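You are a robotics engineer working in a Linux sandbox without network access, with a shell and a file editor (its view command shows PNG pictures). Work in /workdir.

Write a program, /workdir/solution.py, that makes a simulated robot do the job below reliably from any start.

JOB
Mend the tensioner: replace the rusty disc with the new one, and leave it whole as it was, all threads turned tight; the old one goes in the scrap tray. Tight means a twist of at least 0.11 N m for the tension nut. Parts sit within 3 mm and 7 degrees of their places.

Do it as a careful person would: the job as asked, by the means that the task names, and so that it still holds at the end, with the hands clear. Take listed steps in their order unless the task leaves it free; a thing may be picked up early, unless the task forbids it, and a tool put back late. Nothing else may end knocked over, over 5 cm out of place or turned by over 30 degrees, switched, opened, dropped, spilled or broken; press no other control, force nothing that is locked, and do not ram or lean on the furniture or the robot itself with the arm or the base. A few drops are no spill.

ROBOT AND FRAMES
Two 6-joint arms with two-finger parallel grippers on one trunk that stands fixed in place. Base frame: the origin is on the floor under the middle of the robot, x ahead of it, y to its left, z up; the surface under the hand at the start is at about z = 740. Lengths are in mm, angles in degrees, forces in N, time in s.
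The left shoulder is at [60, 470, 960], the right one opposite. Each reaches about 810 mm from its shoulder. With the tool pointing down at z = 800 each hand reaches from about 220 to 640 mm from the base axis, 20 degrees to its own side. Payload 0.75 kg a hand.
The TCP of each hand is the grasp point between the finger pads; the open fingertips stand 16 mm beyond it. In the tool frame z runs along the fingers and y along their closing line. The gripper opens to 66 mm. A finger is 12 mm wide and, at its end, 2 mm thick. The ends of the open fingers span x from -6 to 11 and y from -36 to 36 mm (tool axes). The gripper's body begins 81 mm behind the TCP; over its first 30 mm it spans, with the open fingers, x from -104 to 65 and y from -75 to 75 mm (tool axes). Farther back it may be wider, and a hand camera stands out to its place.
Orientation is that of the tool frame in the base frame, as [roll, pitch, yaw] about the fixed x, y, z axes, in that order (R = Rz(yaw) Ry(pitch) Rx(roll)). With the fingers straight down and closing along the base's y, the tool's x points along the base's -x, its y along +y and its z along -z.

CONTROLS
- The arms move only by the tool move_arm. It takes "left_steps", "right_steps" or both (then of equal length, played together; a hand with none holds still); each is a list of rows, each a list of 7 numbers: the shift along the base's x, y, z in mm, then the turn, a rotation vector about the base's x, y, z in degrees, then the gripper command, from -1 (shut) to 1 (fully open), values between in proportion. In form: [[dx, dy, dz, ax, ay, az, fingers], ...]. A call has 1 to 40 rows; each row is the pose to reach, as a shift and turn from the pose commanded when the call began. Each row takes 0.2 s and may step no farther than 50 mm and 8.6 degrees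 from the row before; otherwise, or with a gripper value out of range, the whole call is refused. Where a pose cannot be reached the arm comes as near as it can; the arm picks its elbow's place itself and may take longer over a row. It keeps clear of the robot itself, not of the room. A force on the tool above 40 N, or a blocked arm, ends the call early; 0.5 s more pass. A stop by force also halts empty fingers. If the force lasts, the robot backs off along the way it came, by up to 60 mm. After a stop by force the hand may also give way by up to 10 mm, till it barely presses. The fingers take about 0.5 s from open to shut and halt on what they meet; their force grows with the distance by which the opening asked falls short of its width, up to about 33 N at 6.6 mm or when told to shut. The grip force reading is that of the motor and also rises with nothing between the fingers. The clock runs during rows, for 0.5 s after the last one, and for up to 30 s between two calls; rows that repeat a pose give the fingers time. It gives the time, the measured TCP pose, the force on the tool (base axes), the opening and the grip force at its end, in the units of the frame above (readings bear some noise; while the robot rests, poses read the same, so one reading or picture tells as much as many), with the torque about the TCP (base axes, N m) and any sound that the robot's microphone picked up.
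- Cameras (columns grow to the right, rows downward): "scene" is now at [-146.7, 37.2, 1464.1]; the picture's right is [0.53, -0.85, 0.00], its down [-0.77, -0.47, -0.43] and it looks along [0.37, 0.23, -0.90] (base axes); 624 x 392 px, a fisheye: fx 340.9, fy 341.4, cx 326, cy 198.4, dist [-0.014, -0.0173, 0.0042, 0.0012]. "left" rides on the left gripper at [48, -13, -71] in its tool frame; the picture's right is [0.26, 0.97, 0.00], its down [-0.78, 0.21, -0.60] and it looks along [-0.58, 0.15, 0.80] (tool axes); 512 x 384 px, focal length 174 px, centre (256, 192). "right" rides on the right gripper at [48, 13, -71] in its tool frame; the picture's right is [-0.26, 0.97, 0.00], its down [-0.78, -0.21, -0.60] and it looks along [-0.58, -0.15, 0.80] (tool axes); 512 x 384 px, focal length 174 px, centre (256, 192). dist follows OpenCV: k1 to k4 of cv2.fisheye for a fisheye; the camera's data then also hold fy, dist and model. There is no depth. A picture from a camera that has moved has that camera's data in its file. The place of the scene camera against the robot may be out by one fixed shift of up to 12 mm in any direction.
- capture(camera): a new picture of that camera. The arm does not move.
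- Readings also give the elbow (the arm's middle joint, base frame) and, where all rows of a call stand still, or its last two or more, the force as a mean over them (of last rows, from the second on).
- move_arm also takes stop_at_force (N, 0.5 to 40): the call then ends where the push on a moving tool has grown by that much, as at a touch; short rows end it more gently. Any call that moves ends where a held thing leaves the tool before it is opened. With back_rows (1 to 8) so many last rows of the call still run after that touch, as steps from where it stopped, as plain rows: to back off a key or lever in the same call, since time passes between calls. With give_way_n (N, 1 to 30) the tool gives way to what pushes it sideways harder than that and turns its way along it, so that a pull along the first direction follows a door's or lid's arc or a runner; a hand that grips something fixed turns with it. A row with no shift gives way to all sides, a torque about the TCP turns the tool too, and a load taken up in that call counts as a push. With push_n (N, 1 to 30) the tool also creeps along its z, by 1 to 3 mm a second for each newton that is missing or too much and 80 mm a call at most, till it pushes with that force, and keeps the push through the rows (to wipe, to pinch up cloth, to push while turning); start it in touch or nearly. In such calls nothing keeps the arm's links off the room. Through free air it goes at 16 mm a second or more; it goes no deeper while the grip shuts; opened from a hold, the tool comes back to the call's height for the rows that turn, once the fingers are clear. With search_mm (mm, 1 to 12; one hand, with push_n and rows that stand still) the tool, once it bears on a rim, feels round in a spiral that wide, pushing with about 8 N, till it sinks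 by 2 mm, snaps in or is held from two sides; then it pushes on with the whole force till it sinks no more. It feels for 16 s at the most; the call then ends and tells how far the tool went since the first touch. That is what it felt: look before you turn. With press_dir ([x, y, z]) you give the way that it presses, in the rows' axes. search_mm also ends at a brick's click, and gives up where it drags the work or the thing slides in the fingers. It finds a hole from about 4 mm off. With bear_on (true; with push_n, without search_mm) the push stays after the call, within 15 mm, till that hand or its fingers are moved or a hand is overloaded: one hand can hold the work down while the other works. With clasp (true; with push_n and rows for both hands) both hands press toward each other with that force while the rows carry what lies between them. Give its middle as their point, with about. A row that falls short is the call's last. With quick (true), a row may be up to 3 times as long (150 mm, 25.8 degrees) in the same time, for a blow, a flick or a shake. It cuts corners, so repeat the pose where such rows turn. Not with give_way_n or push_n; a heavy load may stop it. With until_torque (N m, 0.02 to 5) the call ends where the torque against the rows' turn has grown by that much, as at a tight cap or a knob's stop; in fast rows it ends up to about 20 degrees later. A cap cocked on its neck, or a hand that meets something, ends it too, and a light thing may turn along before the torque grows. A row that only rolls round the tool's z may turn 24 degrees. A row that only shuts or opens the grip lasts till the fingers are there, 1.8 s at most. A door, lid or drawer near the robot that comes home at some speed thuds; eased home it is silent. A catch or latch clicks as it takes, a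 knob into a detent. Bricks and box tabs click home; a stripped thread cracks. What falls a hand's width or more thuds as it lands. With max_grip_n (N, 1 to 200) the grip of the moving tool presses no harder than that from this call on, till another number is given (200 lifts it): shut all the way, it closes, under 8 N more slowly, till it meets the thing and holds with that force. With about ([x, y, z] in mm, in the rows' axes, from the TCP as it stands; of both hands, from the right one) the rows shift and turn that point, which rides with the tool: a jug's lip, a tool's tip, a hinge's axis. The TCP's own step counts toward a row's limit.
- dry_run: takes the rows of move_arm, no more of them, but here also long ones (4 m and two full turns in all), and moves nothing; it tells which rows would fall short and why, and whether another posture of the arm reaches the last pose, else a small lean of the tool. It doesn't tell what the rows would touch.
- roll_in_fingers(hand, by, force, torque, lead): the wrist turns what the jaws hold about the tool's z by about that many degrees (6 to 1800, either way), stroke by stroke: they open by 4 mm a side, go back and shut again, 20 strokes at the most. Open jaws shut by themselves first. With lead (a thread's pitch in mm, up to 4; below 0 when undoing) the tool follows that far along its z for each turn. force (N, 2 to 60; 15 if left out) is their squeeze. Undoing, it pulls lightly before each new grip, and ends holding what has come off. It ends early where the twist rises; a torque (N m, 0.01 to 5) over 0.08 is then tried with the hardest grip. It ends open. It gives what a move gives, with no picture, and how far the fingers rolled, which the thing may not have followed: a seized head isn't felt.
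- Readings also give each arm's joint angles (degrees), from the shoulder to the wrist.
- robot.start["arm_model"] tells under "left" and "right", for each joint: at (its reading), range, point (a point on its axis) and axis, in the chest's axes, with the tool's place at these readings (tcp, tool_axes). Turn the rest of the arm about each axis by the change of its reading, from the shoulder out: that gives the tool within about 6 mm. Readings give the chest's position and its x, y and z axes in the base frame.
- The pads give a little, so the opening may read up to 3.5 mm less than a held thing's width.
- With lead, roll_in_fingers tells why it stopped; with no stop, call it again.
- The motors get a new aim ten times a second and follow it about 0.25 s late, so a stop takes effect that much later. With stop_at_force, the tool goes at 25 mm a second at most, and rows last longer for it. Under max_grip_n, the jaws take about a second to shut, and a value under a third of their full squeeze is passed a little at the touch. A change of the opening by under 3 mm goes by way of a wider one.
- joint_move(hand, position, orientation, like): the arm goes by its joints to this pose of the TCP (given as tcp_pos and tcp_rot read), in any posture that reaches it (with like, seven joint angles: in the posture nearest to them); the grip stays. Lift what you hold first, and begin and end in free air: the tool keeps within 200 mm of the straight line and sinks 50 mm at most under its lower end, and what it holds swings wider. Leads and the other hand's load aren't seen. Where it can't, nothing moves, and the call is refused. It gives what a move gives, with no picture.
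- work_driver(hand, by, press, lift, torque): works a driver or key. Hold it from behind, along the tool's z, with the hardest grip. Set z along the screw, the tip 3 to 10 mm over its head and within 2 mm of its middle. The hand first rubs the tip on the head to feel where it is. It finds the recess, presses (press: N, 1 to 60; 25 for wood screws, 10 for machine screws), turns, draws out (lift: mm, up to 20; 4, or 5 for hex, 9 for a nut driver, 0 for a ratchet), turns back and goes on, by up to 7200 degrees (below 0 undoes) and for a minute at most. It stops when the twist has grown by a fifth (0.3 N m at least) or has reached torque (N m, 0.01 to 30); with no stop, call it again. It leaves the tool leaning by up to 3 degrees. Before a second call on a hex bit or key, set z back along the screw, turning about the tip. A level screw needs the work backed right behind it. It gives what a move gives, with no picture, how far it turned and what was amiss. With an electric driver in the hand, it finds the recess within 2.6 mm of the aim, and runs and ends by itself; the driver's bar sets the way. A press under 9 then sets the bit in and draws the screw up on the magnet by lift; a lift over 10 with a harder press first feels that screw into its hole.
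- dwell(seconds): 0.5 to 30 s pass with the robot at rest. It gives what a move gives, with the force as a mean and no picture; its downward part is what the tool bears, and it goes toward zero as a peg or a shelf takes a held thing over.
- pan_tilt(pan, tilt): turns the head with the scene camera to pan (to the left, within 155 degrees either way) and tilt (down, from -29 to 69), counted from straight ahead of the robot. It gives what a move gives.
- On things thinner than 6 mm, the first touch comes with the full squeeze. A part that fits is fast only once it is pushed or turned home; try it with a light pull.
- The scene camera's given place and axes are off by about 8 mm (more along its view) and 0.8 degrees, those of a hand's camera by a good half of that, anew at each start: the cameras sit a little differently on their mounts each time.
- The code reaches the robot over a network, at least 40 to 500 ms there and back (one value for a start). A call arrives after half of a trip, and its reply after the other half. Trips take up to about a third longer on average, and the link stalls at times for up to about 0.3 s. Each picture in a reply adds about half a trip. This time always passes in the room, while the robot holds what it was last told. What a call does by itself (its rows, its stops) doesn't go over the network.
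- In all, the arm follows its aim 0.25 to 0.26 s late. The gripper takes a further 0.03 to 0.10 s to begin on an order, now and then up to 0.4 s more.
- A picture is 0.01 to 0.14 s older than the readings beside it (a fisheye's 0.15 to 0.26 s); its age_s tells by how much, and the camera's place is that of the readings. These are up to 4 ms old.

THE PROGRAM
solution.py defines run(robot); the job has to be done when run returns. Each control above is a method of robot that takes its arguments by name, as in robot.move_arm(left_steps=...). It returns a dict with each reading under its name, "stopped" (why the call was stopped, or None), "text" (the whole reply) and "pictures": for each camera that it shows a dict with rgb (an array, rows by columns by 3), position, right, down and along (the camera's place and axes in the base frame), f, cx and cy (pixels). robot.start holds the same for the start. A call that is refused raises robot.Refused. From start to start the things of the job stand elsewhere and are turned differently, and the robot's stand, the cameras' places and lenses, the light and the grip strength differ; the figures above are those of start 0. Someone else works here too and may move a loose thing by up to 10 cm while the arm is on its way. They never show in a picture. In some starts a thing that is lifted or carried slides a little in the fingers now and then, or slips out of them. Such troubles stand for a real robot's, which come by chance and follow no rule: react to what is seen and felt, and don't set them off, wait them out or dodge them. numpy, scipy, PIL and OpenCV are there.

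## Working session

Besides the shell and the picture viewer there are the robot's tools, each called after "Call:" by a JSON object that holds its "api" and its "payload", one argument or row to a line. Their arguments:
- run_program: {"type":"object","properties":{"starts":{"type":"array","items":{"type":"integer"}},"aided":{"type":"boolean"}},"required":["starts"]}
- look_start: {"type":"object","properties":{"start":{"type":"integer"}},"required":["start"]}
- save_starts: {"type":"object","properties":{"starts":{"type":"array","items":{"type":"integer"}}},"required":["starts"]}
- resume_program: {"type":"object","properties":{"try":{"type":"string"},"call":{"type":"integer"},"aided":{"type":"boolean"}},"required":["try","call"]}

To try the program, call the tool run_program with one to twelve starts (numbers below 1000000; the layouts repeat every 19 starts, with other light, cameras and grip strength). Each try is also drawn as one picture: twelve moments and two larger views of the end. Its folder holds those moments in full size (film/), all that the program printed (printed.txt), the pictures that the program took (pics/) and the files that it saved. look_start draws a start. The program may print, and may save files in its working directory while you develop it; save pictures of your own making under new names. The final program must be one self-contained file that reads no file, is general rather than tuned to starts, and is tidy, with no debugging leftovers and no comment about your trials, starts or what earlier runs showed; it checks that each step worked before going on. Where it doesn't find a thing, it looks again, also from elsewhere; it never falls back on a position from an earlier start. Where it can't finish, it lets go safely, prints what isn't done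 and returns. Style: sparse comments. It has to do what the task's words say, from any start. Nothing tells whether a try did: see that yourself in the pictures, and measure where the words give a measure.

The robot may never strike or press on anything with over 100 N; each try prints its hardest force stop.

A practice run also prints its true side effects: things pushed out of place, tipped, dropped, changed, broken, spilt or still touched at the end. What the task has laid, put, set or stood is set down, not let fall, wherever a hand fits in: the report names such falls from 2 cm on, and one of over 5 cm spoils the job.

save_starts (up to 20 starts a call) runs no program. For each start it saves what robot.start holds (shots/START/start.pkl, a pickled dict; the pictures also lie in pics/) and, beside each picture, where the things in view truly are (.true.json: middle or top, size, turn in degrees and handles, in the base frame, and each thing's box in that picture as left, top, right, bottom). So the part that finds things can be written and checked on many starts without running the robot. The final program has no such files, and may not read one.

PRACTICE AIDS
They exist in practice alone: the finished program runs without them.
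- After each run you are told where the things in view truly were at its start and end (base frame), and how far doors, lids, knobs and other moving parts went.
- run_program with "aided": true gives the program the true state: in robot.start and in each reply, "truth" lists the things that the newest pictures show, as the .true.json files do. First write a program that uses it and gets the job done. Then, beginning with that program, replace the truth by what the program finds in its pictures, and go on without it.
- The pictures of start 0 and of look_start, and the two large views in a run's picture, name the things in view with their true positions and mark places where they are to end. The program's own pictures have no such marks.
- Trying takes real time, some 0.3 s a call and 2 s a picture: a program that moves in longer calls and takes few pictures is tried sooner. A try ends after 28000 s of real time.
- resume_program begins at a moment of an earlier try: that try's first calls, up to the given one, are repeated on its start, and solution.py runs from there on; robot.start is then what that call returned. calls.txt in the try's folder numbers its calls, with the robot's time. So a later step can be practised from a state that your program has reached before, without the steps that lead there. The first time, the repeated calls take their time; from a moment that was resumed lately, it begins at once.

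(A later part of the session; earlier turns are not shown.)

```bash
cd /workdir; cat src/50_job.py | head -420
```

```text
def hand_points(gap):
    """Samples of the fingers, the gripper's body and the camera in the tool frame."""
    body = [(x, y, -81) for x in np.linspace(-104, 65, 13) for y in np.linspace(-75, 75, 12)]
    camera = [(x, y, -55) for x in np.linspace(35, 85, 5) for y in np.linspace(-40, 40, 7)]
    fingers = finger_points(gap, (0, 8, 16, 26, 38, 50, 62, 74, 86, 96)).reshape(-1, 2, 2, 3)
    return np.vstack([fingers.reshape(-1, 3), fingers.mean(1).reshape(-1, 3), body, camera])


def level_gaps(points, things):
    """Level distance of points from things given as rows of x, y, yaw, half sizes, rounding, top."""
    way = (points[:, None, :2] - things[:, :2]) @ [1, 1j] * np.exp(-1j * np.radians(things[:, 2]))
    out = np.abs(np.stack([way.real, way.imag], -1)) - things[:, 3:5]
    return norm(np.maximum(out, 0)) + np.minimum(out.max(-1), 0) - things[:, 5]


def room(points, things):
    level, above = level_gaps(points, things), points[:, 2:] - things[:, 6]
    return np.where((level > 0) & (above > 0), np.hypot(level, above), np.maximum(level, above)).min()


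class Job:
    SLIDING_GRIP, LIGHT_GRIP, FIRM_GRIP, FULL_GRIP = 8, 11, 24, 200
    TIGHT, TWIST_NOISE = 0.125, 0.03
    FREE_RUN = 1750  # degrees that the nut surely turns between its seat and the thread's end
    MOST_SHIFT = 28

    def __init__(self, robot):
        self.robot = robot
        self.arms = [Arm(robot, side) for side in ("left", "right")]
        disc = (17, 10, 803, np.array([3, 0, 12.8]), (17.2, -1.8, 4.4), (3.3, 5.6))
        self.rusty = Part("rusty disc", *disc, ("rust",), 22)
        self.disc = Part("new disc", *disc, ("grey",), 22, on_post=False)
        self.cup = Part("spring cup", 13, 11, 813.8, np.array([3, 0, 13.3]), (13, -4, 6.8), (3.2, 4.5),
                        ("green",), 15)
        self.spring = Part("tension spring", 8.5, 18, 826, np.array([3.2, 0, 14.3]), (8.1, -7, 8.9), (6.9, 9.1),
                           ("grey", "blue"), 12)
        self.nut = Part("tension nut", 16, 16, 843, np.array([0.7, 0, 7.5]), (15.8, -1, 8.1), (3.2, 9.1),
                        ("grey",), 7)
        self.parts = [self.rusty, self.disc, self.cup, self.spring, self.nut]
        self.arm = self.worker = self.wanted = self.tray = None
        self.held = self.held_point = self.held_axis = self.held_view = None
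        self.upright = self.lean = self.square = None
        self.wound, self.drag, self.twist = 0, [0.06], None

    # Room to move

    def things(self, skip=()):
        """What the hand must keep clear of; the robot's platform and the post come first."""
        arm = self.worker
        x, y, yaw = arm.error[9:]
        platform = (arm.error[6:9] - arm.kit[0]) @ arm.kit[1]
        things = [(*platform[:2], -rotvec(arm.kit[1])[2], 183, 900, 0, 820), (x, y, 0, 0, 0, 7, POST_TOP),
                  (x, y, yaw, 40, 55, 0, 768), (x, y, yaw, 30, 45, 0, PLATE), (x, y, yaw, 12, 38, 0, 792)]
        if self.tray is not None and "tray" not in skip:
            x, y, yaw = self.tray
            for a, b in ((43.5, 0), (-43.5, 0), (0, 53.5), (0, -53.5)):
                wall = rot(yaw * UP) @ [a, b, 0]
                things.append((x + wall[0], y + wall[1], yaw, 45 - abs(a), 55 - abs(b), 0, TRAY_RIM))
        for part in self.parts:
            if part is self.held or part in skip:
                continue
            if part.on_post:
                things.append((*arm.error[9:], 0, 0, part.radius, part.seat + part.height / 2))
            elif part.place is not None:
                things.append((*part.place[:2], 0, 0, 0, part.radius + 1, part.place[2] + part.depth(part.axis)))
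        return np.array(things)

    def stance(self, arm, target, point, gap, penalty, skip=()):
        """The best tool axes for working at a target, with their cost."""
        points, things, options = hand_points(gap) - point, self.things(skip), []
        for turn in range(-130, 131, 10):
            for lean in (self.lean, -36, -28, -20, -10, 10, 20, 28, 36):
                axes = arm.within_reach(target + 20 * UP, down(arm.heading(target) + turn, lean), point, 42)
                placed = target + points @ axes.T
                upper = placed[points[:, 2] < -25]
                free = min(room(placed, things), upper[:, 2].min() - BOARD - 3)
                slant = angle_between(axes[:, 2], -UP)
                cost = (penalty(axes) + 0.01 * abs(turn) + 0.05 * slant + max(0, slant - 36)
                        + 0.15 * max(0, 12 - free) + 3 * max(0, 4 - free) + 0.05 * max(0, placed[:, 0].max() - 200))
                options.append((cost, axes))
        options.sort(key=lambda option: option[0])
        return next((option for option in options[:60] if arm.reaches(target, option[1], point)),
                    (np.inf, options[0][1]))

    def travel(self, target, axes, point):
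        """Go up, across and down to the target, as low as is clear."""
        arm, target = self.arm, np.array(target, float)
        points = hand_points(arm.gap)
        if self.held:
            points = np.vstack([points, self.held_points()])
        things = self.things()
        for _ in range(3):
            place, start = arm.where(point), arm.pose()[1]
            if norm(place - target) < 5 and norm(rotvec(axes @ start.T)) < 8:
                return
            for height in max(place[2], target[2]) + np.arange(0, 150, 10):
                rise = arm.line(arm.q, np.r_[place[:2], height], start, point, 15)
                across = arm.line(rise[-1], np.r_[target[:2], height], axes, point, 22)
                if all(room(at + points @ turned.T, things) > 9 for at, turned in map(arm.pose, across)):
                    break
            arrived = arm.follow(rise + rise[-1:] * 2 + across + across[-1:] * 2
                                 + arm.line(across[-1], target, axes, point, 15))
            self.check_grip()
            if arrived:
                return
        raise Trouble(f"the {arm.side} arm is blocked")

    def rise(self, height):
        """Raise the fingertips to this height."""
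        arm = self.arm
        for _ in range(3):
            tips = arm.where(TIP * UP)
            if tips[2] > height - 3 or arm.move(np.r_[tips[:2], height], arm.pose()[1], TIP * UP, 10, False):
                return

    def use(self, arm):
        """Change hands: the one at work withdraws, the other takes its bearings."""
        if arm is self.arm:
            return
        if self.arm:
            self.rise(930)
            self.withdraw(self.arm)
        self.arm = arm
        if arm and arm.looked_from is None:
            if self.worker:
                arm.error[9:] = self.worker.error[9:]
            for x, y in ((-30, 130), (-60, 170), (0, 90)):
                arm.move(np.array([x, y * arm.sign, 950]), down(-90 * arm.sign), np.zeros(3))
                view = arm.look()
                if view:
                    return self.notice(view)
            raise Trouble(f"the {arm.side} hand's camera does not find the board")

    def withdraw(self, arm):
        arm.jump((np.array([330.0, 400.0 * arm.sign, 1030.0]), down(-45 * arm.sign)))

    # Looking

    def survey(self):
        for arm in self.arms:
            self.withdraw(arm)
        for pan, tilt in ((0, 55), (12, 50), (-12, 50), (0, 62)):
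            self.robot.pan_tilt(pan=pan, tilt=tilt)
            self.robot.dwell(seconds=0.5)
            kit = find_kit(View(self.robot.capture(camera="scene")["pictures"]["scene"]))
            if kit:
                break
        else:
            raise Trouble("the tensioner is not to be seen")
        for arm in self.arms:
            arm.kit = kit
        self.worker = min(self.arms, key=lambda arm: arm.distance((0, 0)))
        self.use(self.worker)
        self.face_post()
        for view in self.lookouts():
            self.notice(view)
            if self.tray is not None and self.disc.place is not None:
                return
        raise Trouble("the scrap tray or the new disc is not to be seen")

    def face_post(self):
        """Choose how the hand stands at the post, and so how parts must sit in it."""
        top = self.worker.post(POST_TOP)
        self.upright = self.worker.within_reach(top, down(self.worker.heading(top)), TIP * UP, 43)
        self.lean = angle_between(self.upright[:, 2], -UP)
        self.square = UP @ self.upright

    def post_stance(self, axis):
        """Tool axes at the post for a part that sits in the hand along this axis."""
        off = angle_between(axis, self.square)
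        turn = unit(np.cross(self.upright @ axis, UP)) * max(0.7 * off, off - 1)
        return self.worker.within_reach(self.worker.post(POST_TOP), rot(turn) @ self.upright, TIP * UP, 41)

    def awry(self, part, axis):
        """By how many degrees a part held along this axis is too slanted to be put on."""
        return max(angle_between(self.post_stance(axis) @ axis, UP) - 6, angle_between(axis, self.square) - part.slant)

    def lookouts(self):
        """Pictures of the board and its surroundings from one place after another."""
        for arm in sorted(self.arms, key=lambda arm: arm is not self.arm):
            self.use(arm)
            for x, y, turn in ((-40, 10, -60), (-60, 120, 0), (-40, -80, -90), (-50, 40, -160), (20, 160, -45)):
                self.travel((x, y * arm.sign, 930), down(turn * arm.sign), np.zeros(3))
                yield arm.look()

    def notice(self, view):
        """Note the tray and any loose part that this picture shows."""
        tray = find_tray(view, self.tray)
        self.tray = self.tray if tray is None else tray
        loose = [part for part in self.parts if not part.on_post and part is not self.held]
        for part in loose:
            if part.place is not None and self.in_sight(view, part.place) and not self.see(view, part):
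                part.place = None
        for part in loose:
            if part.place is None:
                self.see(view, part)

    def unhidden(self, view, points):
        rays = np.vstack([points + share * (view.pose[0] - points) for share in np.arange(0.05, 0.7, 0.03)])
        return room(rays, self.things([part for part in self.parts if not part.on_post] + ["tray"])) > 3

    def in_sight(self, view, place):
        points = place + 22 * ring(UP, 8)
        return (not view.hidden(view.project(points)).any() and self.unhidden(view, points)
                and unit(view.pose[0] - place)[2] > 0.7 and norm(view.pose[0] - place) < 300)

    def see(self, view, part):
        """Fit a loose part where it is thought to be or, if that is not known, anywhere."""
        expected = part.place is not None
        others = self.things([part, "tray"])[1:]
        spots = [part.place] if expected else [
            spot for spot in odd_spots(view, part.radius)
            if unit(view.pose[0] - spot)[2] > 0.55 and level_gaps(spot[None], others).min() > 0
            and self.unhidden(view, spot) and all(norm(spot - decoy) > 20 for decoy in part.decoys)]
        fits = [fit for spot in spots if (fit := fit_loose(view, part, spot, expected))]
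        if fits:
            part.place, part.axis, _ = max(fits, key=lambda fit: fit[2])
            flat = np.ptp(floor(part.place + 0.6 * part.radius * ring(UP, 8))) == 0
            if abs(part.axis[2]) > (0.96 if flat else 0.99):
                part.axis = UP * np.sign(part.axis[2])
        return bool(fits)

    def on_post(self, view, part, guesses=()):
        """Whether the picture shows the part on the post; the nut is sought along it or near these places."""
        place, axis, share = self.worker.post(part.seat), UP, 1
        if part is self.nut:
            guesses = guesses or [(place + rise * UP, 0.7) for rise in (0, 3, 6)]
            place, axis, share = max((fit_part(view, part, guess, UP, np.diag([slack, slack, 2]), 2.2 * slack)
                                      for guess, slack in guesses), key=lambda fit: fit[2])
        part.on_post = share > 0.35 and hue_of(view, place) == part.hues[0]
        if part.on_post:
            part.place, part.axis = place, axis
        return part.on_post

    def over_post(self, height, point):
        """Hover over the post and look; the block is sought anew if it has moved."""
        arm = self.arm
        for _ in range(3):
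            self.travel(arm.post(height), self.post_stance(self.held_axis) if self.held else self.upright, point)
            view = self.look_in_hand() if self.held else arm.look()
            if view.shows_plate:
                return view
            self.rise(930)
            arm.error[9:] = find_block(arm.look(), arm.error[9:])
            self.face_post()
        raise Trouble("the tensioner is not to be seen")

    def locate(self, part):
        """Find a part that has gone astray."""
        for _ in range(2):
            self.use(self.worker)
            if self.on_post(self.over_post(870, TIP * UP), part):
                return
            for view in self.lookouts():
                self.notice(view)
                if part.place is not None:
                    return
            part.decoys.clear()
        raise Trouble(f"the {part.name} is not to be seen")

    # Holding

    def grip(self, part, force=FULL_GRIP):
        arm = self.arm
        place, axes = arm.pose()
        self.held, self.held_view = part, None
        self.held_point, self.held_axis = (part.place - place) @ axes * [1, 0, 1], part.axis @ axes
        arm.fingers(0, 3, max_grip_n=force)
        self.check_grip()

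    def held_points(self):
        """Samples of the held part's two faces in the tool frame."""
        return np.vstack([self.held_point + end * self.held.height * self.held_axis
                          + share * self.held.radius * ring(self.held_axis, 12)
                          for end in (-0.5, 0.5) for share in (0.4, 1)])

    def check_grip(self):
        if self.held and not -5 < self.arm.gap - 2 * self.held.radius < 2:
            raise Slip

    def look_in_hand(self):
        """See how the held part sits in the fingers, anew if it has slid."""
        view, part = self.arm.look(), self.held
        place, axes = view.tool
        expected = place + axes @ (self.held_point * [1, 0, 1])
        hole = view.project(expected + part.hole[1] * axes @ self.held_axis)
        if self.held_view is None or not unmoved(self.held_view, view, hole, int(2 * part.hole[0] + 5)):
            fits = []
            for shift, turn in ((0, 0), (4, 0), (0, 20), (0, -20), (4, 20), (4, -20), (8, 0), (2, 45), (2, -45)):
                fits.append(fit_part(view, part, expected + shift * axes[:, 2],
                                     axes @ rot([0, turn, 0]) @ self.held_axis, axes * [2, 0.4, 2], 4))
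                if fits[0][2] > 0.55:
                    break
            middle, axis, share = max(fits, key=lambda fit: fit[2] + 0.15 * (fit is fits[0]))
            if share > 0.35:
                self.held_point, self.held_axis = (middle - place) @ axes, unit(axis @ axes * [1, 0.3, 1])
                self.held_view = view
        view.hide(place + self.held_points() @ axes.T)
        return view

    def release(self):
        """Open the fingers and note where the part was left."""
        arm, part = self.arm, self.held
        part.place, part.axis = arm.where(self.held_point), arm.pose()[1] @ self.held_axis
        self.held = None
        arm.fingers(2 * part.radius + 12)

    def pick(self, part):
        """Lift a loose part, with the wanted arm if that can get at it."""
        gap = 2 * part.radius + 14

        def askew(axes):
            axis = part.axis @ axes
            excess = max(0, self.awry(part, axis) + 3)
            return 40 * abs(axis[1]) + 0.12 * angle_between(axis, self.square) + 0.15 * excess + 4 * (excess > 0)

        options = [(*self.stance(arm, part.place, part.hold, gap, askew, [part]), arm) for arm in self.arms]
        cost, axes, arm = min(options, key=lambda option: option[0] + 7 * (option[2] is not self.wanted))
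        if cost > 70:
            raise Trouble(f"the {part.name} lies out of reach")
        self.use(arm)
        arm.fingers(gap)
        planned = part.place, part.axis
        self.travel(part.place + 32 * UP, axes, part.hold)
        view = arm.look()
        if not self.see(view, part):
            part.decoys.append(part.place)
            part.place = None
            return self.notice(view)
        if norm(part.place - planned[0]) > 8 or angle_between(part.axis, planned[1]) > 10:
            return
        for _ in range(3):
            tips = part.place + (finger_points(2 * part.radius + 6, [0]) - part.hold) @ axes.T
            ground = np.maximum(floor(tips), part.place[2] - part.depth(part.axis))
            target = part.place + max(0, 1 + (ground - tips[:, 2]).max()) * UP
            if norm(target - arm.where(part.hold)) < 1.6:
                break
            arm.settle(target, axes, part.hold, 0.8, 1.0)
            if not self.see(arm.look(), part):
                raise Slip
        part.decoys.clear()
        self.grip(part)
        arm.move(target + 25 * UP, axes, part.hold, 6, False)
        self.check_grip()
        self.look_in_hand()

    def set_down(self, spot, ground, axes):
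        arm, part = self.arm, self.held
        target = np.r_[spot[:2], ground + part.depth(axes @ self.held_axis)]
        self.travel(target + 8 * UP, axes, self.held_point)
        for _ in range(3):
            arm.move(target - UP, axes, self.held_point, 2, False)
            self.check_grip()
            if arm.where(self.held_point)[2] < target[2] + 1.5:
                break
        self.release()
        self.rise(target[2] + 30)
        if not self.see(arm.look(), part):
            raise Slip

    def level_stance(self, spot, ground):
        """Cost and tool axes for setting the held part down at a spot, as level as may be."""
        target = np.r_[spot[:2], ground + self.held.height / 2]
        return self.stance(self.arm, target, self.held_point, 2 * self.held.radius + 12,
                           lambda axes: 0.4 * angle_between(axes @ self.held_axis, UP) + 20 * abs(axes[2, 1]))

    def park(self):
        """Set the held part on a free spot of the board that the wanted arm reaches."""
        spots = np.array([(x, y, BOARD) for x in range(-100, 41, 10) for y in range(-160, 161, 10)])
        cost = sum(np.maximum(0, arm.distance(spots) - 580) for arm in (self.arm, self.wanted)) + 0.1 * norm(spots[:, :2])
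        for _ in range(5):
            gaps = level_gaps(spots, self.things())
            crowded = 2 * np.maximum(0, 95 - gaps[:, :2]).sum(1) + 0.1 * np.maximum(0, 50 - gaps.min(1)) ** 2
            spot = spots[(cost + crowded).argmin()]
            axes = self.level_stance(spot, BOARD)[1]
            self.travel(spot + 75 * UP - 15 * axes[:, 0], axes, self.held_point)
            view = self.look_in_hand()
            if is_bare(view, spot, 20, lambda colour: blueness(colour) > 0.11):
                break
            cost += 500 * (norm(spots - spot) < 50)
            self.notice(view)
        self.set_down(spot, BOARD, axes)

    # The tray

    def in_tray(self, part):
        return not part.on_post and (np.abs(seen_from((part.place, np.eye(3)), self.tray)[0][:2]) < (30, 40)).all()

    def scrap(self):
        nearer = min(self.arms, key=lambda arm: arm.distance(self.tray))
        if self.arm.distance(self.tray) > max(680, nearer.distance(self.tray) + 30):
            self.wanted = nearer
            return
        tray = self.tray
        axes = self.level_stance(tray, TRAY_FLOOR)[1]
        self.travel(np.r_[tray[:2], 850], axes, self.held_point)
        view = self.look_in_hand()
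        self.tray = find_tray(view, tray)
        if self.tray is None and is_bare(view, np.r_[tray[:2], TRAY_FLOOR], 36, is_red):
            self.tray = tray
        if self.tray is None:
            self.park()
            for view in self.lookouts():
                self.notice(view)
                if self.tray is not None:
                    return
            raise Trouble("the scrap tray is not to be seen")
        if norm(self.tray - tray) < 10:
            self.set_down(self.tray, TRAY_FLOOR, axes)

    # The post

    def pull_off(self, part):
        self.use(self.worker)
        arm = self.arm
        arm.fingers(2 * part.radius + 12)
        view = self.over_post(max(POST_TOP, part.seat + part.height / 2 + 6) + 16, part.hold)
        if not self.on_post(view, part):
            raise Slip
        if part is self.nut:
```

```bash
cd /workdir; sed -n 412,660p src/50_job.py
```

```text
    def pull_off(self, part):
        self.use(self.worker)
        arm = self.arm
        arm.fingers(2 * part.radius + 12)
        view = self.over_post(max(POST_TOP, part.seat + part.height / 2 + 6) + 16, part.hold)
        if not self.on_post(view, part):
            raise Slip
        if part is self.nut:
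            self.unscrew()
        elif arm.settle(part.place, self.upright, part.hold, 0.9, 1.0):
            self.grip(part)
        else:
            return
        for _ in range(8):
            place = arm.where(self.held_point)
            if place[2] > POST_TOP + part.height / 2 + 7:
                part.on_post = False
                self.look_in_hand()
                if arm.where(self.held_point)[2] > POST_TOP + part.height / 2 + 5:
                    return
            arm.move(arm.post(min(place[2] + 22, POST_TOP + part.height / 2 + 12)), arm.pose()[1],
                     self.held_point, 4, False)
            self.check_grip()
        raise Trouble(f"the {part.name} does not come off")

    def put_on(self):
        """Lower the held part over the post, trying a little to each side if it meets the tip."""
        arm, part = self.arm, self.held
        touch = POST_TOP - 0.7 + part.height / 2
        for offset in np.vstack([np.zeros((2, 3)), 1.3 * ring(UP, 4), 2.4 * ring(UP, 6)]):
            self.over_post(touch + 13, self.held_point)
            if self.awry(part, self.held_axis) > 0:
                part.slant += 2
                break
            axes = self.post_stance(self.held_axis)
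            arm.settle(arm.post(touch + 5.5) + offset, axes, self.held_point, 1.5, 2.5)
            arm.settle(arm.post(touch + 3) + offset, axes, self.held_point, 0.45, 1.3)
            for depth in (3.5, 4.5):
                if arm.where(self.held_point)[2] > touch + (1.3 if part is self.nut else -2.5):
                    arm.move(arm.post(touch - depth) + offset, arm.pose()[1], self.held_point, 1.5, False)
                    self.check_grip()
                *beside, above = arm.where(self.held_point) - arm.post(touch)
                glanced_off = norm(beside) > 2.2 + norm(offset) / 3
                if glanced_off:
                    break
            if part is self.nut:
                if not glanced_off and self.start_thread():
                    return
            elif above < -2.5 and self.slide_down():
                return
            arm.move(arm.where(self.held_point) * [1, 1, 0] + (touch + 13) * UP, axes, self.held_point, 3, False)
            self.check_grip()
        self.park()

    def slide_down(self):
        arm, part = self.arm, self.held
        stalls = 0
        while stalls < 3 and (height := arm.where(self.held_point)[2]) > part.seat + 1.5:
            step = 7 if stalls or height > POST_TOP + part.height / 2 - 8 else 16
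            arm.move(arm.post(max(height - step, part.seat - 0.5)), arm.pose()[1], self.held_point, 2.5, False)
            self.check_grip()
            stalls += arm.where(self.held_point)[2] > height - 1
        if arm.where(self.held_point)[2] > POST_TOP + part.height / 2 - 10:
            return False
        self.release()
        self.rise(POST_TOP + 10)
        part.on_post = self.on_post(arm.look(), part)
        if not part.on_post:
            raise Slip
        return True

    # The nut

    def wind_back(self, turn):
        """Open the fingers and set them round the nut, turned by this much."""
        arm, axes = self.arm, self.upright @ rot(-turn * UP)
        arm.roll(turn + arm.spin * arm.q[5], 2 * self.nut.radius + 12)
        arm.settle(arm.post(self.nut.place[2]), axes, self.nut.hold, 0.8, 2.2)

    def nut_height(self, rise=0.0):
        """How high the nut's underside is, after the fingers that hold it have risen by so much."""
        arm, nut = self.arm, self.nut
        view = arm.look()
        guesses = [(arm.post(nut.place[2]), 0.7), (np.r_[arm.where(nut.hold)[:2], nut.place[2] + rise], 2)]
        if not self.on_post(view, nut, guesses):
            raise Slip
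        return nut.place[2] - nut.height / 2

    def draw_near(self):
        """Ease the block a little toward the shoulder, by its nut, if the hand cannot stand upright at it."""
        arm, nut = self.arm, self.nut
        self.face_post()
        place = arm.post(nut.place[2])
        goal = place + unit((arm.shoulder() - place) * [1, 1, 0]) * (2.1 * self.lean + 7)
        goal[:2] *= min(1, self.MOST_SHIFT / norm(goal[:2]))
        if self.lean < 1.5 or norm(goal - place) < 8 or nut.place[2] > nut.seat + 3:
            return
        self.wind_back(0)
        arm.fingers(0, 3, max_grip_n=self.FULL_GRIP)
        axes = arm.pose()[1]
        for target in (place + 8 * UP, goal + 8 * UP, goal - UP):
            arm.move(target, axes, nut.hold, 2.5, False)
        arm.error[9:11] = arm.where(nut.hold)[:2]
        arm.fingers(2 * nut.radius + 12)
        self.rise(POST_TOP + 20)
        if not self.on_post(self.over_post(POST_TOP + 25, TIP * UP), nut):
            raise Slip
        self.face_post()

    def nut_follows(self):
        """Pull lightly: a free nut comes along, on a caught one the fingers slide."""
        arm, nut = self.arm, self.nut
        arm.fingers(0, max_grip_n=self.SLIDING_GRIP)
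        for _ in range(3):
            place, height = arm.where(nut.hold), nut.place[2]
            arm.move(place + 7 * UP, arm.pose()[1], nut.hold, 2, False)
            if self.nut_height(arm.where(nut.hold)[2] - place[2]) > POST_TOP + 3.5:
                return True
            if nut.place[2] < height + 2 and not arm.reply["stopped"]:
                break
        return False

    def unscrew(self):
        arm, nut = self.arm, self.nut
        for stroke in range(30):
            self.draw_near()
            swing = 120 - 8 * min(self.lean, 7)
            self.wind_back(-swing)
            self.wound -= arm.roll(2 * swing, 0, 16, max_grip_n=self.LIGHT_GRIP if stroke else self.FIRM_GRIP)
            if nut.place[2] - nut.height / 2 < POST_TOP - (2.5 if -self.wound > self.FREE_RUN else 0.7):
                self.nut_height()
            elif self.nut_follows():
                return self.grip(nut)
        raise Trouble("the nut does not come undone")

    def start_thread(self):
        arm, nut = self.arm, self.nut
        self.wound = -arm.roll(-150 + 10 * min(self.lean, 7), 0, 10, max_grip_n=self.FIRM_GRIP)
        self.check_grip()
        nut.place = arm.where(self.held_point)
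        if self.nut_follows():
            self.grip(nut)
            return False
        self.held, nut.on_post = None, True
        return True

    def tighten(self, nut):
        """Run the nut down in long strokes, then feel for its seat."""
        arm = self.arm
        for _ in range(30):
            self.draw_near()
            swing = 104 - 7 * min(self.lean, 7)
            self.wind_back(swing)
            if self.wound + 2 * swing < self.FREE_RUN and nut.place[2] > nut.seat + 1.2:
                self.wound -= arm.roll(-2 * swing, 0, 12, max_grip_n=self.LIGHT_GRIP)
                self.drag.append(arm.twist())
            elif twist := self.snug(2 * swing):
                arm.fingers(2 * nut.radius + 12)
                self.rise(POST_TOP + 20)
                if self.nut_height() > nut.seat - nut.height / 2 + 2.5:
                    raise Trouble("the nut jams above its seat")
                self.twist = twist
                return
            self.nut_height()
        raise Trouble("the nut does not come tight")

    def snug(self, most):
        """One stroke in steps, short ones once the nut resists; gives the twist if it is surely enough."""
        arm = self.arm
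        arm.fingers(0, 3, max_grip_n=self.FIRM_GRIP)
        command, end, twists = arm.q - arm.lag(arm.q, 0), self.wound + most, []
        while self.wound < end and len(twists) < 30:
            step = 3 if max(twists[-2:], default=1) > 0.07 else 10
            self.wound += step
            command[5] += step * arm.spin
            if not arm.send([command] * 2) or arm.gap < 2 * self.nut.radius - 5:
                break
            twists.append(arm.twist() - np.median(self.drag))
            for count in range(2, len(twists) + 1):
                if np.mean(twists[-count:]) > self.TIGHT + 3 * self.TWIST_NOISE / np.sqrt(count):
                    return np.mean(twists[-count:])
        return None

    # The whole job

    def bring(self, part, done, when_held, when_on_post):
        """Work on a part until it is as it should be, making up for slips."""
        self.wanted = self.worker
        for _ in range(16):
            try:
                if self.held:
                    if self.arm is self.wanted:
                        when_held()
                    else:
                        self.park()
                elif part.place is None and not part.on_post:
                    self.locate(part)
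                elif done(part):
                    return
                elif part.on_post:
                    when_on_post(part)
                else:
                    self.pick(part)
                    if self.held and part is not self.rusty and self.awry(part, self.held_axis) > 3:
                        self.park()
            except Slip:
                self.held, part.place, part.on_post = None, None, False
                self.arm.fingers(2 * part.radius + 12)
                self.rise(865)
                self.arm.fingers(OPEN)
        raise Trouble(f"the {part.name} keeps going astray")

    def steps(self):
        yield "find the tensioner, the tray and the new disc", self.survey
        for part in (self.nut, self.spring, self.cup):
            yield f"take off the {part.name}", partial(
                self.bring, part, lambda part: not part.on_post, self.park, self.pull_off)
        yield "put the rusty disc in the tray", partial(self.bring, self.rusty, self.in_tray, self.scrap, self.pull_off)
        for part in (self.disc, self.cup, self.spring, self.nut):
            yield f"put on the {part.name}", partial(self.bring, part, lambda part: part.on_post, self.put_on, None)
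        yield "tighten the nut", partial(self.bring, self.nut, lambda _: self.twist, self.put_on, self.tighten)

    def finish(self):
        """Put down whatever is held and take the hand clear."""
        if self.held and not self.held.on_post:
            with suppress(Trouble, Slip, self.robot.Refused):
                self.park()
        if self.arm:
            with suppress(Trouble, self.robot.Refused):
                self.arm.fingers(max(self.arm.opening, min(OPEN, self.arm.gap + 12)))
                self.use(None)


def run(robot):
    job = Job(robot)
    steps = list(job.steps())
    try:
        while steps:
            steps[0][1]()
            steps.pop(0)
        print(f"The tensioner is mended, its nut tight at {job.twist:.2f} N m, the rusty disc in the tray.")
    except (Trouble, robot.Refused) as trouble:
        print(f"Stopped: {trouble}. Not done: {'; '.join(name for name, _ in steps)}.")
    job.finish()
```

```bash
cd /workdir; cat src/20_view.py; cat src/30_parts.py
```

```text
class View:
    """A picture with its camera's place and axes."""

    def __init__(self, picture):
        self.rgb = np.asarray(picture["rgb"], np.float32)
        self.mask = np.zeros(self.rgb.shape[:2], np.uint8)
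        self.focal = np.array([picture["f"], picture.get("fy", picture["f"])])
        self.centre = np.array([picture["cx"], picture["cy"]]) - 0.5
        self.dist = picture["dist"] if picture.get("model") == "fisheye" else None
        self.pose = (np.array(picture["position"], float),
                     from_axes([picture["right"], picture["down"], picture["along"]]))

    def balance(self, cast):
        self.rgb = np.minimum(self.rgb / cast, 255 / cast.max()).astype(np.float32)

    def project(self, points, pose=None):
        place, axes = pose or self.pose
        local = (points - place) @ axes
        flat = local[..., :2] / np.maximum(local[..., 2:], 1e-2)
        if self.dist is not None:
            angle = np.arctan(norm(flat))[..., None]
            bend = 1 + sum(k * angle ** (2 * i + 2) for i, k in enumerate(self.dist))
            flat = unit(flat) * angle * bend
        return flat * self.focal + self.centre

    def hide(self, corners):
        """Note that a convex thing with these corners covers part of the picture."""
        hull = cv2.convexHull(self.project(corners).round().astype(np.int32))
        cv2.fillConvexPoly(self.mask, hull, 255)
        cv2.polylines(self.mask, [hull], True, 255, 2)

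    def hidden(self, pixels):
        return (self.sample(pixels[None], self.mask)[0] > 0) | ~self.inside(pixels)

    def inside(self, pixels, margin=3):
        size = np.array(self.rgb.shape[1::-1])
        return ((pixels > margin) & (pixels < size - 1 - margin)).all(-1)

    def sample(self, pixels, image=None):
        grid = np.clip(pixels, -9, 9999).astype(np.float32)
        return cv2.remap(self.rgb if image is None else image, grid[..., 0], grid[..., 1],
                         cv2.INTER_LINEAR, borderMode=cv2.BORDER_CONSTANT)

    def misfit(self, points, pixels, normals, pose=None):
        return ((self.project(points, pose) - pixels) * normals).sum(1)

    def edges(self, outline, reach, strength, pose=None):
        """Seek the strongest edge across each outline sample: pixels, normals, found."""
        points, tangents, outward = outline
        pixels = self.project(points, pose)
        normals = unit(self.project(points + 0.1 * tangents, pose) - pixels)[:, ::-1] * [1, -1]
        side = ((self.project(points + 0.1 * outward, pose) - pixels) * normals).sum(1)
        normals *= np.sign(side)[:, None]
        steps = np.arange(-reach - 3.5, reach + 3.6, 0.5)
        line = pixels[:, None] + steps[:, None] * normals[:, None]
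        colour = self.sample(line)
        slope, valid = strength(colour[:, :-10], colour[:, 6:-4] - colour[:, 4:-6], colour[:, 10:])
        peak = (slope >= np.roll(slope, 1, 1)) & (slope >= np.roll(slope, -1, 1))
        score = np.where(valid & peak & self.inside(line[:, 5:-5]), slope, 0)[:, 2:-2]
        best = score.argmax(1) + 2
        around = np.arange(-2, 3)
        weight = np.take_along_axis(slope, best[:, None] + around, 1)
        weight = np.maximum(weight - 0.4 * weight[:, 2:3], 0)
        offset = steps[5:-5][best] + 0.5 * (weight @ around) / (weight.sum(1) + 1e-6)
        return pixels + offset[:, None] * normals, normals, score.max(1) > 7


def unmoved(before, after, pixel, half):
    """Whether two pictures show the same pattern at the same place round a pixel."""
    old, new = (cv2.getRectSubPix(np.log(view.rgb.mean(-1) + 25), (2 * size + 1,) * 2, tuple(pixel.round()))
                for view, size in ((before, half), (after, half + 6)))
    old, new = (patch - cv2.GaussianBlur(patch, (0, 0), 3) for patch in (old, new))
    _, likeness, _, peak = cv2.minMaxLoc(cv2.matchTemplate(new, old, cv2.TM_CCOEFF_NORMED))
    return likeness > 0.35 and norm(np.subtract(peak, 6)) < 1.2


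def blueness(colour):
    return (colour[..., 2] - colour[..., 0]) / (colour[..., 2] + colour[..., 0] + 10)


def board_edge(inner, step, outer):
    valid = ((blueness(inner) > blueness(outer) + 0.1) & (inner[..., 2] > 35)
             & (outer[..., 0] > inner[..., 0] + 45) & (outer[..., 1] > 0.8 * outer[..., 0]))
    return step[..., 0], valid


def plate_edge(inner, step, outer):
    valid = ((blueness(outer) > blueness(inner) + 0.07) & (outer[..., 2] > 40)
             & (inner[..., 0] > outer[..., 0] + 20) & (inner[..., 1] > 70))
    return -step[..., 0], valid


def finger_edge(inner, step, outer):
    return step.mean(-1), (inner.max(-1) < 70) & (outer.max(-1) > 60)


def box_outline(eye, lo, hi, radius, counts):
    """Samples of the silhouette along the four sides of a box with rounded edges."""
    points, tangents, outward = [], [], []
    for across, along in ((0, 1), (1, 0)):
        for sign, edge in ((-1, lo[across] + radius), (1, hi[across] - radius)):
            p = np.zeros((counts[along], 3))
            p[:, across] = edge
            p[:, along] = np.linspace(lo[along] + 6, hi[along] - 6, counts[along])
            p[:, 2] = lo[2] + radius if sign * (eye[across] - edge) > radius else hi[2] - radius
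            t = np.tile(np.eye(3)[along], (len(p), 1))
            n = unit(np.cross(p - eye, t))
            n *= sign * np.sign(n[:, across:across + 1])
            points.append(p + radius * n)
            tangents.append(t)
            outward.append(n)
    return np.vstack(points), np.vstack(tangents), np.vstack(outward)


def seen_from(pose, spot):
    """A pose as seen from a thing that stands at spot = (x, y, yaw)."""
    axes = rot([0, 0, spot[2]])
    return (pose[0] - [spot[0], spot[1], 0]) @ axes, axes.T @ pose[1]


def box_edges(view, pose, reach, box, strength):
    """Points of a box's outline with the edge pixels found for them and their weighted normals."""
    outline = box_outline(pose[0], *box)
    pixels, normals, found = view.edges(outline, reach, strength, pose)
    if strength is plate_edge:
        normals[outline[2][:, 2] < -0.02] *= 0.25  # shadow blurs the plate's lower edges
    return outline[0][found], pixels[found], normals[found]


def colour_cast(view):
    """How far the board's colour is off in each channel."""
    rim, _, outward = box_outline(9999 * UP, *BOARD_BOX)
    inner, outer = view.sample(view.project(np.array([rim - 8 * outward, rim + 15 * outward])))
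    inner = inner[board_edge(inner, inner, outer)[1]]
    return np.median(inner / (inner[:, 1:2] + 0.1), 0) / BOARD_TINT if len(inner) > 30 else np.ones(3)


def finger_outline(gap):
    """Samples of the fingertips' silhouette in the tool frame."""
    points, tangents, outward = [], [], []
    for s in (-1, 1):
        y = s * gap / 2
        for start, along, lengths, out in (
                ([8.56, y + 2.52 * s, 14.97], [0.195, 0.454 * s, -1], (2, 16, 10), [0, s, 0.5]),
                ([8.56, y, 14.97], [-1, 0, 0], (3, 7, 4), [0, 0, 1]),
                ([-1.05, y + 0.04 * s, 14.96], [-0.361, 0.101 * s, -1], (3, 22, 10), [-1, 0, 0.5])):
            for length in np.linspace(*lengths):
                points.append(np.add(start, length * np.array(along)))
                tangents.append(along)
                outward.append(out)
    return np.array(points), np.array(tangents, float), np.array(outward, float)


def fit_mount(view, given):
    """The hand camera's true pose in the tool frame, from the fully open fingers."""
    outline = finger_outline(OPEN)
    information = np.diag(1 / np.array([8, 8, 8, 0.25, 0.25, 0.25]) ** 2)
    x = np.zeros(6)

    def pose(x):
        return given[0] + x[:3], rot(x[3:]) @ given[1]

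    def misfit(x):
        return view.misfit(outline[0], pixels, normals, pose(x))[found]

    for reach in (16, 10, 5, 2):
        pixels, normals, found = view.edges(outline, reach, finger_edge, pose(x))
        x, _ = robust_fit(misfit, x, 0, information, reach / 5, reach / 5)
    return pose(x) if (np.abs(misfit(x)) < 0.5).sum() >= 32 else None


def top_view(view, height, lo, hi, step):
    """The picture laid on a level plane: colours and the points they belong to."""
    x, y = np.meshgrid(np.arange(lo[0], hi[0], step), np.arange(lo[1], hi[1], step), indexing="ij")
    points = np.stack([x, y, np.full(x.shape, height)], -1)
    return view.sample(view.project(points)), points


def largest_blob(mask):
    count, labels, stats, _ = cv2.connectedComponentsWithStats(mask.astype(np.uint8))
    return labels == 1 + stats[1:, cv2.CC_STAT_AREA].argmax() if count > 1 else mask


def rim_contrast(view, light, shifts, axes, lo, hi):
    """Brightness outside less that inside along a box's rim, for each place of the box."""
    rim, _, outward = box_outline(9999 * UP, lo, hi, 0.5, (8, 12))
    outer, inner = (view.sample(view.project(shifts[:, None] + (rim + d * outward) @ axes.T), light)
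                    for d in (5, -5))
    return outer - inner


def find_kit(view):
    """The kit frame in the base frame (origin, axes) from the scene camera, or None."""
    colour, points = top_view(view, BOARD, (100, -600), (800, 600), 2.0)
    table = np.median(colour[colour.min(-1) >= np.percentile(colour.min(-1), 75)], 0) + 1
    colour = colour * table[1] / table
    blue = (blueness(colour) > 0.15) & (colour[..., 1] > 1.17 * colour[..., 0]) & (colour[..., 2] > 45)
    blue = largest_blob(cv2.morphologyEx(blue.astype(np.uint8), cv2.MORPH_OPEN, np.ones((3, 3))) > 0)
    if blue.sum() < 3500:
        return None
    middle, size, angle = cv2.minAreaRect(points[blue][:, :2].astype(np.float32))
    if not 330 < max(size) < 430:
        return None
    angle += 90 if size[0] > size[1] else 0
    light = cv2.GaussianBlur(view.rgb.min(-1), (0, 0), 0.8)
    shifts = np.array([(middle[0] + x, middle[1] + y, 0)
                       for x in range(-70, 71, 2) for y in range(-70, 71, 2)])
    best = (0, None)
    for yaw in (angle, angle + 180):
        axes, score = rot([0, 0, yaw]), 0
        for lo, hi, sign in ((BOARD_LO, BOARD_HI, 1), (PLATE_LO, PLATE_HI, -1)):
            score = score + np.clip(sign * rim_contrast(view, light, shifts, axes, lo, hi), -20, 120).mean(1)
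        if score.max() > best[0]:
            best = (score.max(), (shifts[score.argmax()], axes))
    return best[1] if best[0] > 70 else None


@dataclass(eq=False)
class Part:
    """A round part; rim and hole are what shows of it, measured from its middle."""
    name: str
    radius: float
    height: float
    seat: float  # height of its middle on the post
    hold: tuple  # its middle in the tool frame when gripped
    rim: tuple  # radius, lower and upper end
    hole: tuple  # radius, height
    hues: tuple
    slant: float  # degrees that the hand may lean to put it on
    place: np.ndarray = None
    axis: np.ndarray = None
    on_post: bool = True
    decoys: list = field(default_factory=list)  # places where a closer look did not find it

    def depth(self, axis):
        """How far it reaches below its middle."""
        return self.height / 2 * abs(axis[2]) + self.radius * norm(axis[:2])


def frame(axis):
    first = unit(np.cross([0.3, 1, 0.01], axis))
    return np.array([first, np.cross(axis, first), axis]).T


def ring(axis, count):
    angle = np.arange(count) * 2 * np.pi / count
    return np.c_[np.cos(angle), np.sin(angle)] @ frame(axis)[:, :2].T


def rim_outline(part, place, axis, eye):
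    """Samples of a part's silhouette: two arcs and two straight sides."""
    radius, low, high = part.rim
    sight = eye - place
    near, far = (high, low) if sight @ axis > 0 else (low, high)
    spokes = ring(axis, 48)
    ends = np.where(spokes @ sight > radius, far, near)
    points, tangents = [place + radius * spokes + np.outer(ends, axis)], [np.cross(axis, spokes)]
    level = sight - (sight @ axis) * axis
    count = int((high - low) * norm(level) / norm(sight) / 2)
    if norm(level) > radius and count:
        for sign in (-1, 1):
            spoke = rot(axis * sign * np.degrees(np.arccos(radius / norm(level)))) @ unit(level)
            points.append(place + radius * spoke + np.outer(np.linspace(low, high, count + 2)[1:-1], axis))
            tangents.append(np.tile(axis, (count, 1)))
    points = np.vstack(points)
    return points, np.vstack(tangents), points - place


def hole_outline(part, place, axis, eye):
    facing = unit(eye - place) @ axis
    spokes = ring(axis, 20)
    return place + np.sign(facing) * part.hole[1] * axis + part.hole[0] * spokes, np.cross(axis, spokes), spokes


def rim_edge(inner, step, outer):
    """Against the board the hue tells, whatever the shadows; elsewhere how sharp a change is."""
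    blue = blueness(outer) > 0.13
    hue = (step[..., 2] * outer[..., 0] - step[..., 0] * outer[..., 2]) / (outer[..., 0] + outer[..., 2] + 10) ** 2
    towards = (step * unit(outer - inner)).sum(-1) / (outer.max(-1) + 10)
    sharp = norm(step - 0.12 * (outer - inner)) / (outer.max(-1) + 10)
    light = outer[..., 0] > 70
    red = is_red(outer) & ~is_red(inner)
    return np.where(blue, 600 * hue, np.where(red, 150 * towards, 110 * sharp)), blue | light | red


def hole_edge(inner, step, outer):
    rise = 200 * step / (inner + outer + 30).max(-1, keepdims=True)
    return np.maximum(rise.max(-1), -0.7 * rise.min(-1)), True


def finger_points(gap, heights):
    return np.array([(x, side * (gap / 2 + y), TIP - h) for side in (-1, 1) for h in heights
                     for x in (-0.6 - 0.361 * h, 8.3 + 0.195 * h) for y in (0, 2 + 0.45 * h)])


def fit_part(view, part, place, axis, slack, tilt, widest=5):
    """Refine a part's pose by its edges: place, axis and the share of them that agree.

    slack is a matrix of how far it may have shifted (mm), tilt how far it may lean (degrees),
    widest how far off its edges are sought (pixels).
    """
    axes, eye, x = frame(axis), view.pose[0], np.zeros(5)
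    information = np.diag([0, 0, 0, tilt ** -2.0, tilt ** -2.0])
    information[:3, :3] = np.linalg.inv(slack @ slack.T)

    def turn(x):
        return rot(axes[:, :2] @ x[3:])

    def misfit(x):
        return view.misfit(place + x[:3] + local @ turn(x).T, pixels, normals)[found]

    for reach in [reach for reach in (14, 8, 5, 3, 2, 1.5) if reach <= widest]:
        matches = []
        for shape, strength in ((rim_outline, rim_edge), (hole_outline, hole_edge)):
            outline = shape(part, place + x[:3], turn(x) @ axis, eye)
            matches.append(((outline[0] - place - x[:3]) @ turn(x), *view.edges(outline, reach, strength)))
        local, pixels, normals, found = (np.concatenate(each) for each in zip(*matches))
        visible = ~view.hidden(pixels)
        found &= visible
        x, _ = robust_fit(misfit, x, 0, information, reach / 4, 0.3 + reach / 4, 3)
    return place + x[:3], turn(x) @ axis, (np.abs(misfit(x)) < 0.6).sum() / max(visible.sum(), 45)


def floor(spot):
    """Height of the board or the table under a spot."""
    spot = np.asarray(spot)[..., :2]
    return np.where(((spot > BOARD_LO[:2]) & (spot < BOARD_HI[:2])).all(-1), BOARD, TABLE)


def is_red(colour):
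    red, green, blue = np.moveaxis(colour, -1, 0)
    return (red > 60) & (red > 1.7 * green) & (blue > 0.8 * green - 3)


def is_bare(view, spot, radius, is_ground):
    """Whether all that shows within a radius of the spot has the ground's colour."""
    patch = view.project(np.vstack([spot + share * radius * ring(UP, 16) for share in (0.3, 0.65, 1)]))
    return (is_ground(view.sample(patch[None])[0]) | view.hidden(patch)).mean() > 0.85


def tray_edge(inner, step, outer):
    return step[..., 1] + step[..., 2] - step[..., 0], is_red(inner) & (outer[..., 0] < 1.3 * outer[..., 1])


def fit_box(view, spot, box, strength, reaches):
    """Refine where a box stands (x, y, yaw); also gives how many edge samples agree."""
    def misfit(spot):
        return view.misfit(*edges, seen_from(view.pose, spot))

    prior = np.array(spot, float)
    for reach in reaches:
        edges = box_edges(view, seen_from(view.pose, spot), reach, box, strength)
        spot, _ = robust_fit(misfit, spot, prior, np.eye(3) / 400, reach / 4, 1, 3)
    return spot, (np.abs(misfit(spot)) < 1).sum()


def find_tray(view, known=None):
    colour, points = top_view(view, TRAY_RIM, *ZONE, 2.0)
    red = cv2.morphologyEx(is_red(colour).astype(np.uint8), cv2.MORPH_OPEN, np.ones((3, 3))) > 0
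    red = largest_blob(red)
    starts = [] if known is None else [known]
    if red.sum() > 1100:
        middle, _, angle = cv2.minAreaRect(points[red][:, :2].astype(np.float32))
        starts += [(*middle, angle), (*middle, angle + 90)]
    spot, agreeing = max((fit_box(view, start, TRAY_BOX, tray_edge, (14, 8, 4, 2)) for start in starts),
                         key=lambda fit: fit[1], default=(None, 0))
    return spot if agreeing >= 32 else None


def find_block(view, known):
    """Where the block has got to, by its light plate on a dark foot."""
    light = cv2.GaussianBlur(view.rgb.min(-1), (0, 0), 1.0)
    shifts = np.array([(known[0] + x, known[1] + y, 0) for x in range(-110, 111, 4) for y in range(-110, 111, 4)])
    fits = []
    for yaw in known[2] + np.arange(-90, 90, 7.5):
        score = -rim_contrast(view, light, shifts, rot(yaw * UP), PLATE_LO, PLATE_HI).clip(-70, 20).mean(1)
        fits.append((score.max(), *shifts[score.argmax(), :2], yaw))
    spot, agreeing = fit_box(view, max(fits)[1:], PLATE_BOX, plate_edge, (8, 4, 2))
    return spot if agreeing >= 25 else known


def hue_of(view, place):
    """The commonest kind of colour close round a point."""
    colour = view.sample(view.project(place + 6.5 * ring(unit(view.pose[0] - place), 36))[None])[0] + 2
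    red, green, blue = colour.T
    kinds = np.select([(red > 1.45 * green) & (blue > 0.85 * green), red > 1.45 * green,
                       (green > 1.15 * blue) & (green > red), blueness(colour) > 0.14,
                       np.ptp(colour, axis=1) < 0.2 * green + 4],
                      ["red", "rust", "green", "blue", "grey"], "other").tolist()
    return max(kinds, key=kinds.count)


def stands_out(view, part, place, axis):
    """The share of a part's silhouette that shows against board, table or tray."""
    radius, low, high = part.rim
    rim = view.project(np.vstack([place + radius * ring(axis, 32) + end * axis for end in (low, high)]))
    middle, ways = rim.mean(0), ring(UP, 36)[:, :2]
    reach = (((rim - middle) @ ways.T).max(0) / np.maximum(ways @ ways.T, 1e-3)).min(1)
    steps = max(2.5, 0.2 * reach.mean()) * np.array([[-1], [-0.5], [1]])
    pixels = middle + (reach + steps)[..., None] * ways
    *inner, outer = view.sample(pixels)
    plain = (blueness(outer) > 0.11) | is_red(outer) | (np.ptp(outer, axis=1) < 0.12 * outer[:, 1]) & (outer[:, 1] > 80)
    differs = (norm(inner - outer) > 0.13 * norm(outer)) | (blueness(np.array(inner)) < blueness(outer) - 0.1)
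    visible = ~view.hidden(pixels[2])
    return (plain & differs.any(0) & visible).sum() / max(visible.sum(), 22)


def resting_poses(part, spot):
    """Ways in which a part may lie at a spot, the likeliest first: axis and height of the middle."""
    ground = float(floor(spot))
    poses = [(UP, ground + part.height / 2)]
    beyond = np.r_[spot[:2] - BOARD_HI[:2], BOARD_LO[:2] - spot[:2]]
    if -6 < beyond.max() < part.radius + 3:
        tilts = np.radians(np.arange(32, 13, -1))
        overhangs = ((BOARD - TABLE) / np.sin(tilts) - part.radius + 1) * np.cos(tilts) + part.height / 2 * np.sin(tilts)
        tilt = np.interp(beyond.max(), overhangs, tilts)
        axis = np.cos(tilt) * UP + np.sin(tilt) * rot(90 * beyond.argmax() * UP)[:, 0]
        poses.insert(int(beyond.max() < 0), (axis, TABLE + part.depth(axis)))
    if part.height > 0.7 * part.radius:
        poses += [(spoke, ground + part.radius) for spoke in ring(UP, 12)]
    return poses


def by_hole(view, part, place, axis):
    """The place nearby that puts the part's hole on the most distinct dark spot, and how distinct that is."""
    shifts = np.array([(x, y, 0) for x in np.arange(-10, 10.1, 0.8) for y in np.arange(-10, 10.1, 0.8)])
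    outline, _, spokes = hole_outline(part, place, axis, view.pose[0])
    inner, outer = (view.sample(view.project(shifts[:, None] + outline + share * part.hole[0] * spokes)).mean(-1) + 10
                    for share in (-0.5, 0.6))
    darkness = 1 - inner.mean(1) / np.percentile(outer, 15, axis=1)
    return place + shifts[darkness.argmax()], darkness.max()


def fit_loose(view, part, seen, expected):
    """The best fit of a part lying on the line of sight through a point, or None."""
    eye, best = view.pose[0], (None, None, 0.45)
    for rest, height in resting_poses(part, seen):
        guess = eye + (seen - eye) * (height - eye[2]) / (seen[2] - eye[2])
        starts = [(guess, 8)]
        if rest[2] > 0.5:
            centred, darkness = by_hole(view, part, guess, rest)
            starts = [(centred, 5)] * int(darkness > 0.15) + starts + [(guess, 14)] * expected
        for start, widest in starts:
            place, axis, share = fit_part(view, part, start, rest, np.diag([6, 6, 1.5]), 5, widest)
            share -= 0.12 * (rest[2] < 0.5)
            sliver = abs(unit(eye - place) @ axis) < 0.25 and part.height <= part.radius
            needed = 0.85 if expected else 1.65 if sliver else 1.45
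            if (share > best[2] + 0.02 and hue_of(view, place) in part.hues and angle_between(axis, rest) < 20
                    and share + stands_out(view, part, place, axis) > needed):
                best = (place, axis, share)
            if best[2] > 0.8:
                return best
    return None if best[0] is None else best


def odd_spots(view, radius):
    """Points where something of about this size stands out from board, table or tray."""
    step = 1.5
    colour, points = top_view(view, BOARD, *ZONE, step)
    light = colour.mean(-1)
    table = cv2.medianBlur(light.astype(np.uint8), 61)
    on_board = floor(points) == BOARD
    white = ~on_board & (light > 0.88 * np.maximum(table, 150))
    odd = ~(white | is_red(colour) | (blueness(colour) > 0.13) & (light > 22))

    def mean(image, inner, outer):
        span = np.arange(-int(outer / step), int(outer / step) + 1) * step
        kernel = (np.hypot(*np.meshgrid(span, span)) - (inner + outer) / 2) ** 2 <= (outer - inner) ** 2 / 4
        return cv2.filter2D(image.astype(np.float32), -1, kernel / kernel.sum())

    blob = mean(odd, 0, radius) - 1.5 * mean(odd, radius + 5, radius + 12)
    hole = 1 - (mean(light, 0, 2.5) + 10) / (mean(light, 5, 10) + 10)
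    spots = []
    for response, least, height in ((blob, 0.25, BOARD + 7), (hole, 0.18, BOARD + 5)):
        peaks = np.argwhere((response == cv2.dilate(response, np.ones((15, 15)))) & (response > least))
        for i, j in sorted(peaks, key=lambda peak: -response[tuple(peak)])[:8]:
            spots.append(points[i, j] + (view.pose[0] - points[i, j]) * (height - BOARD) / (view.pose[0][2] - BOARD))
    return spots
```

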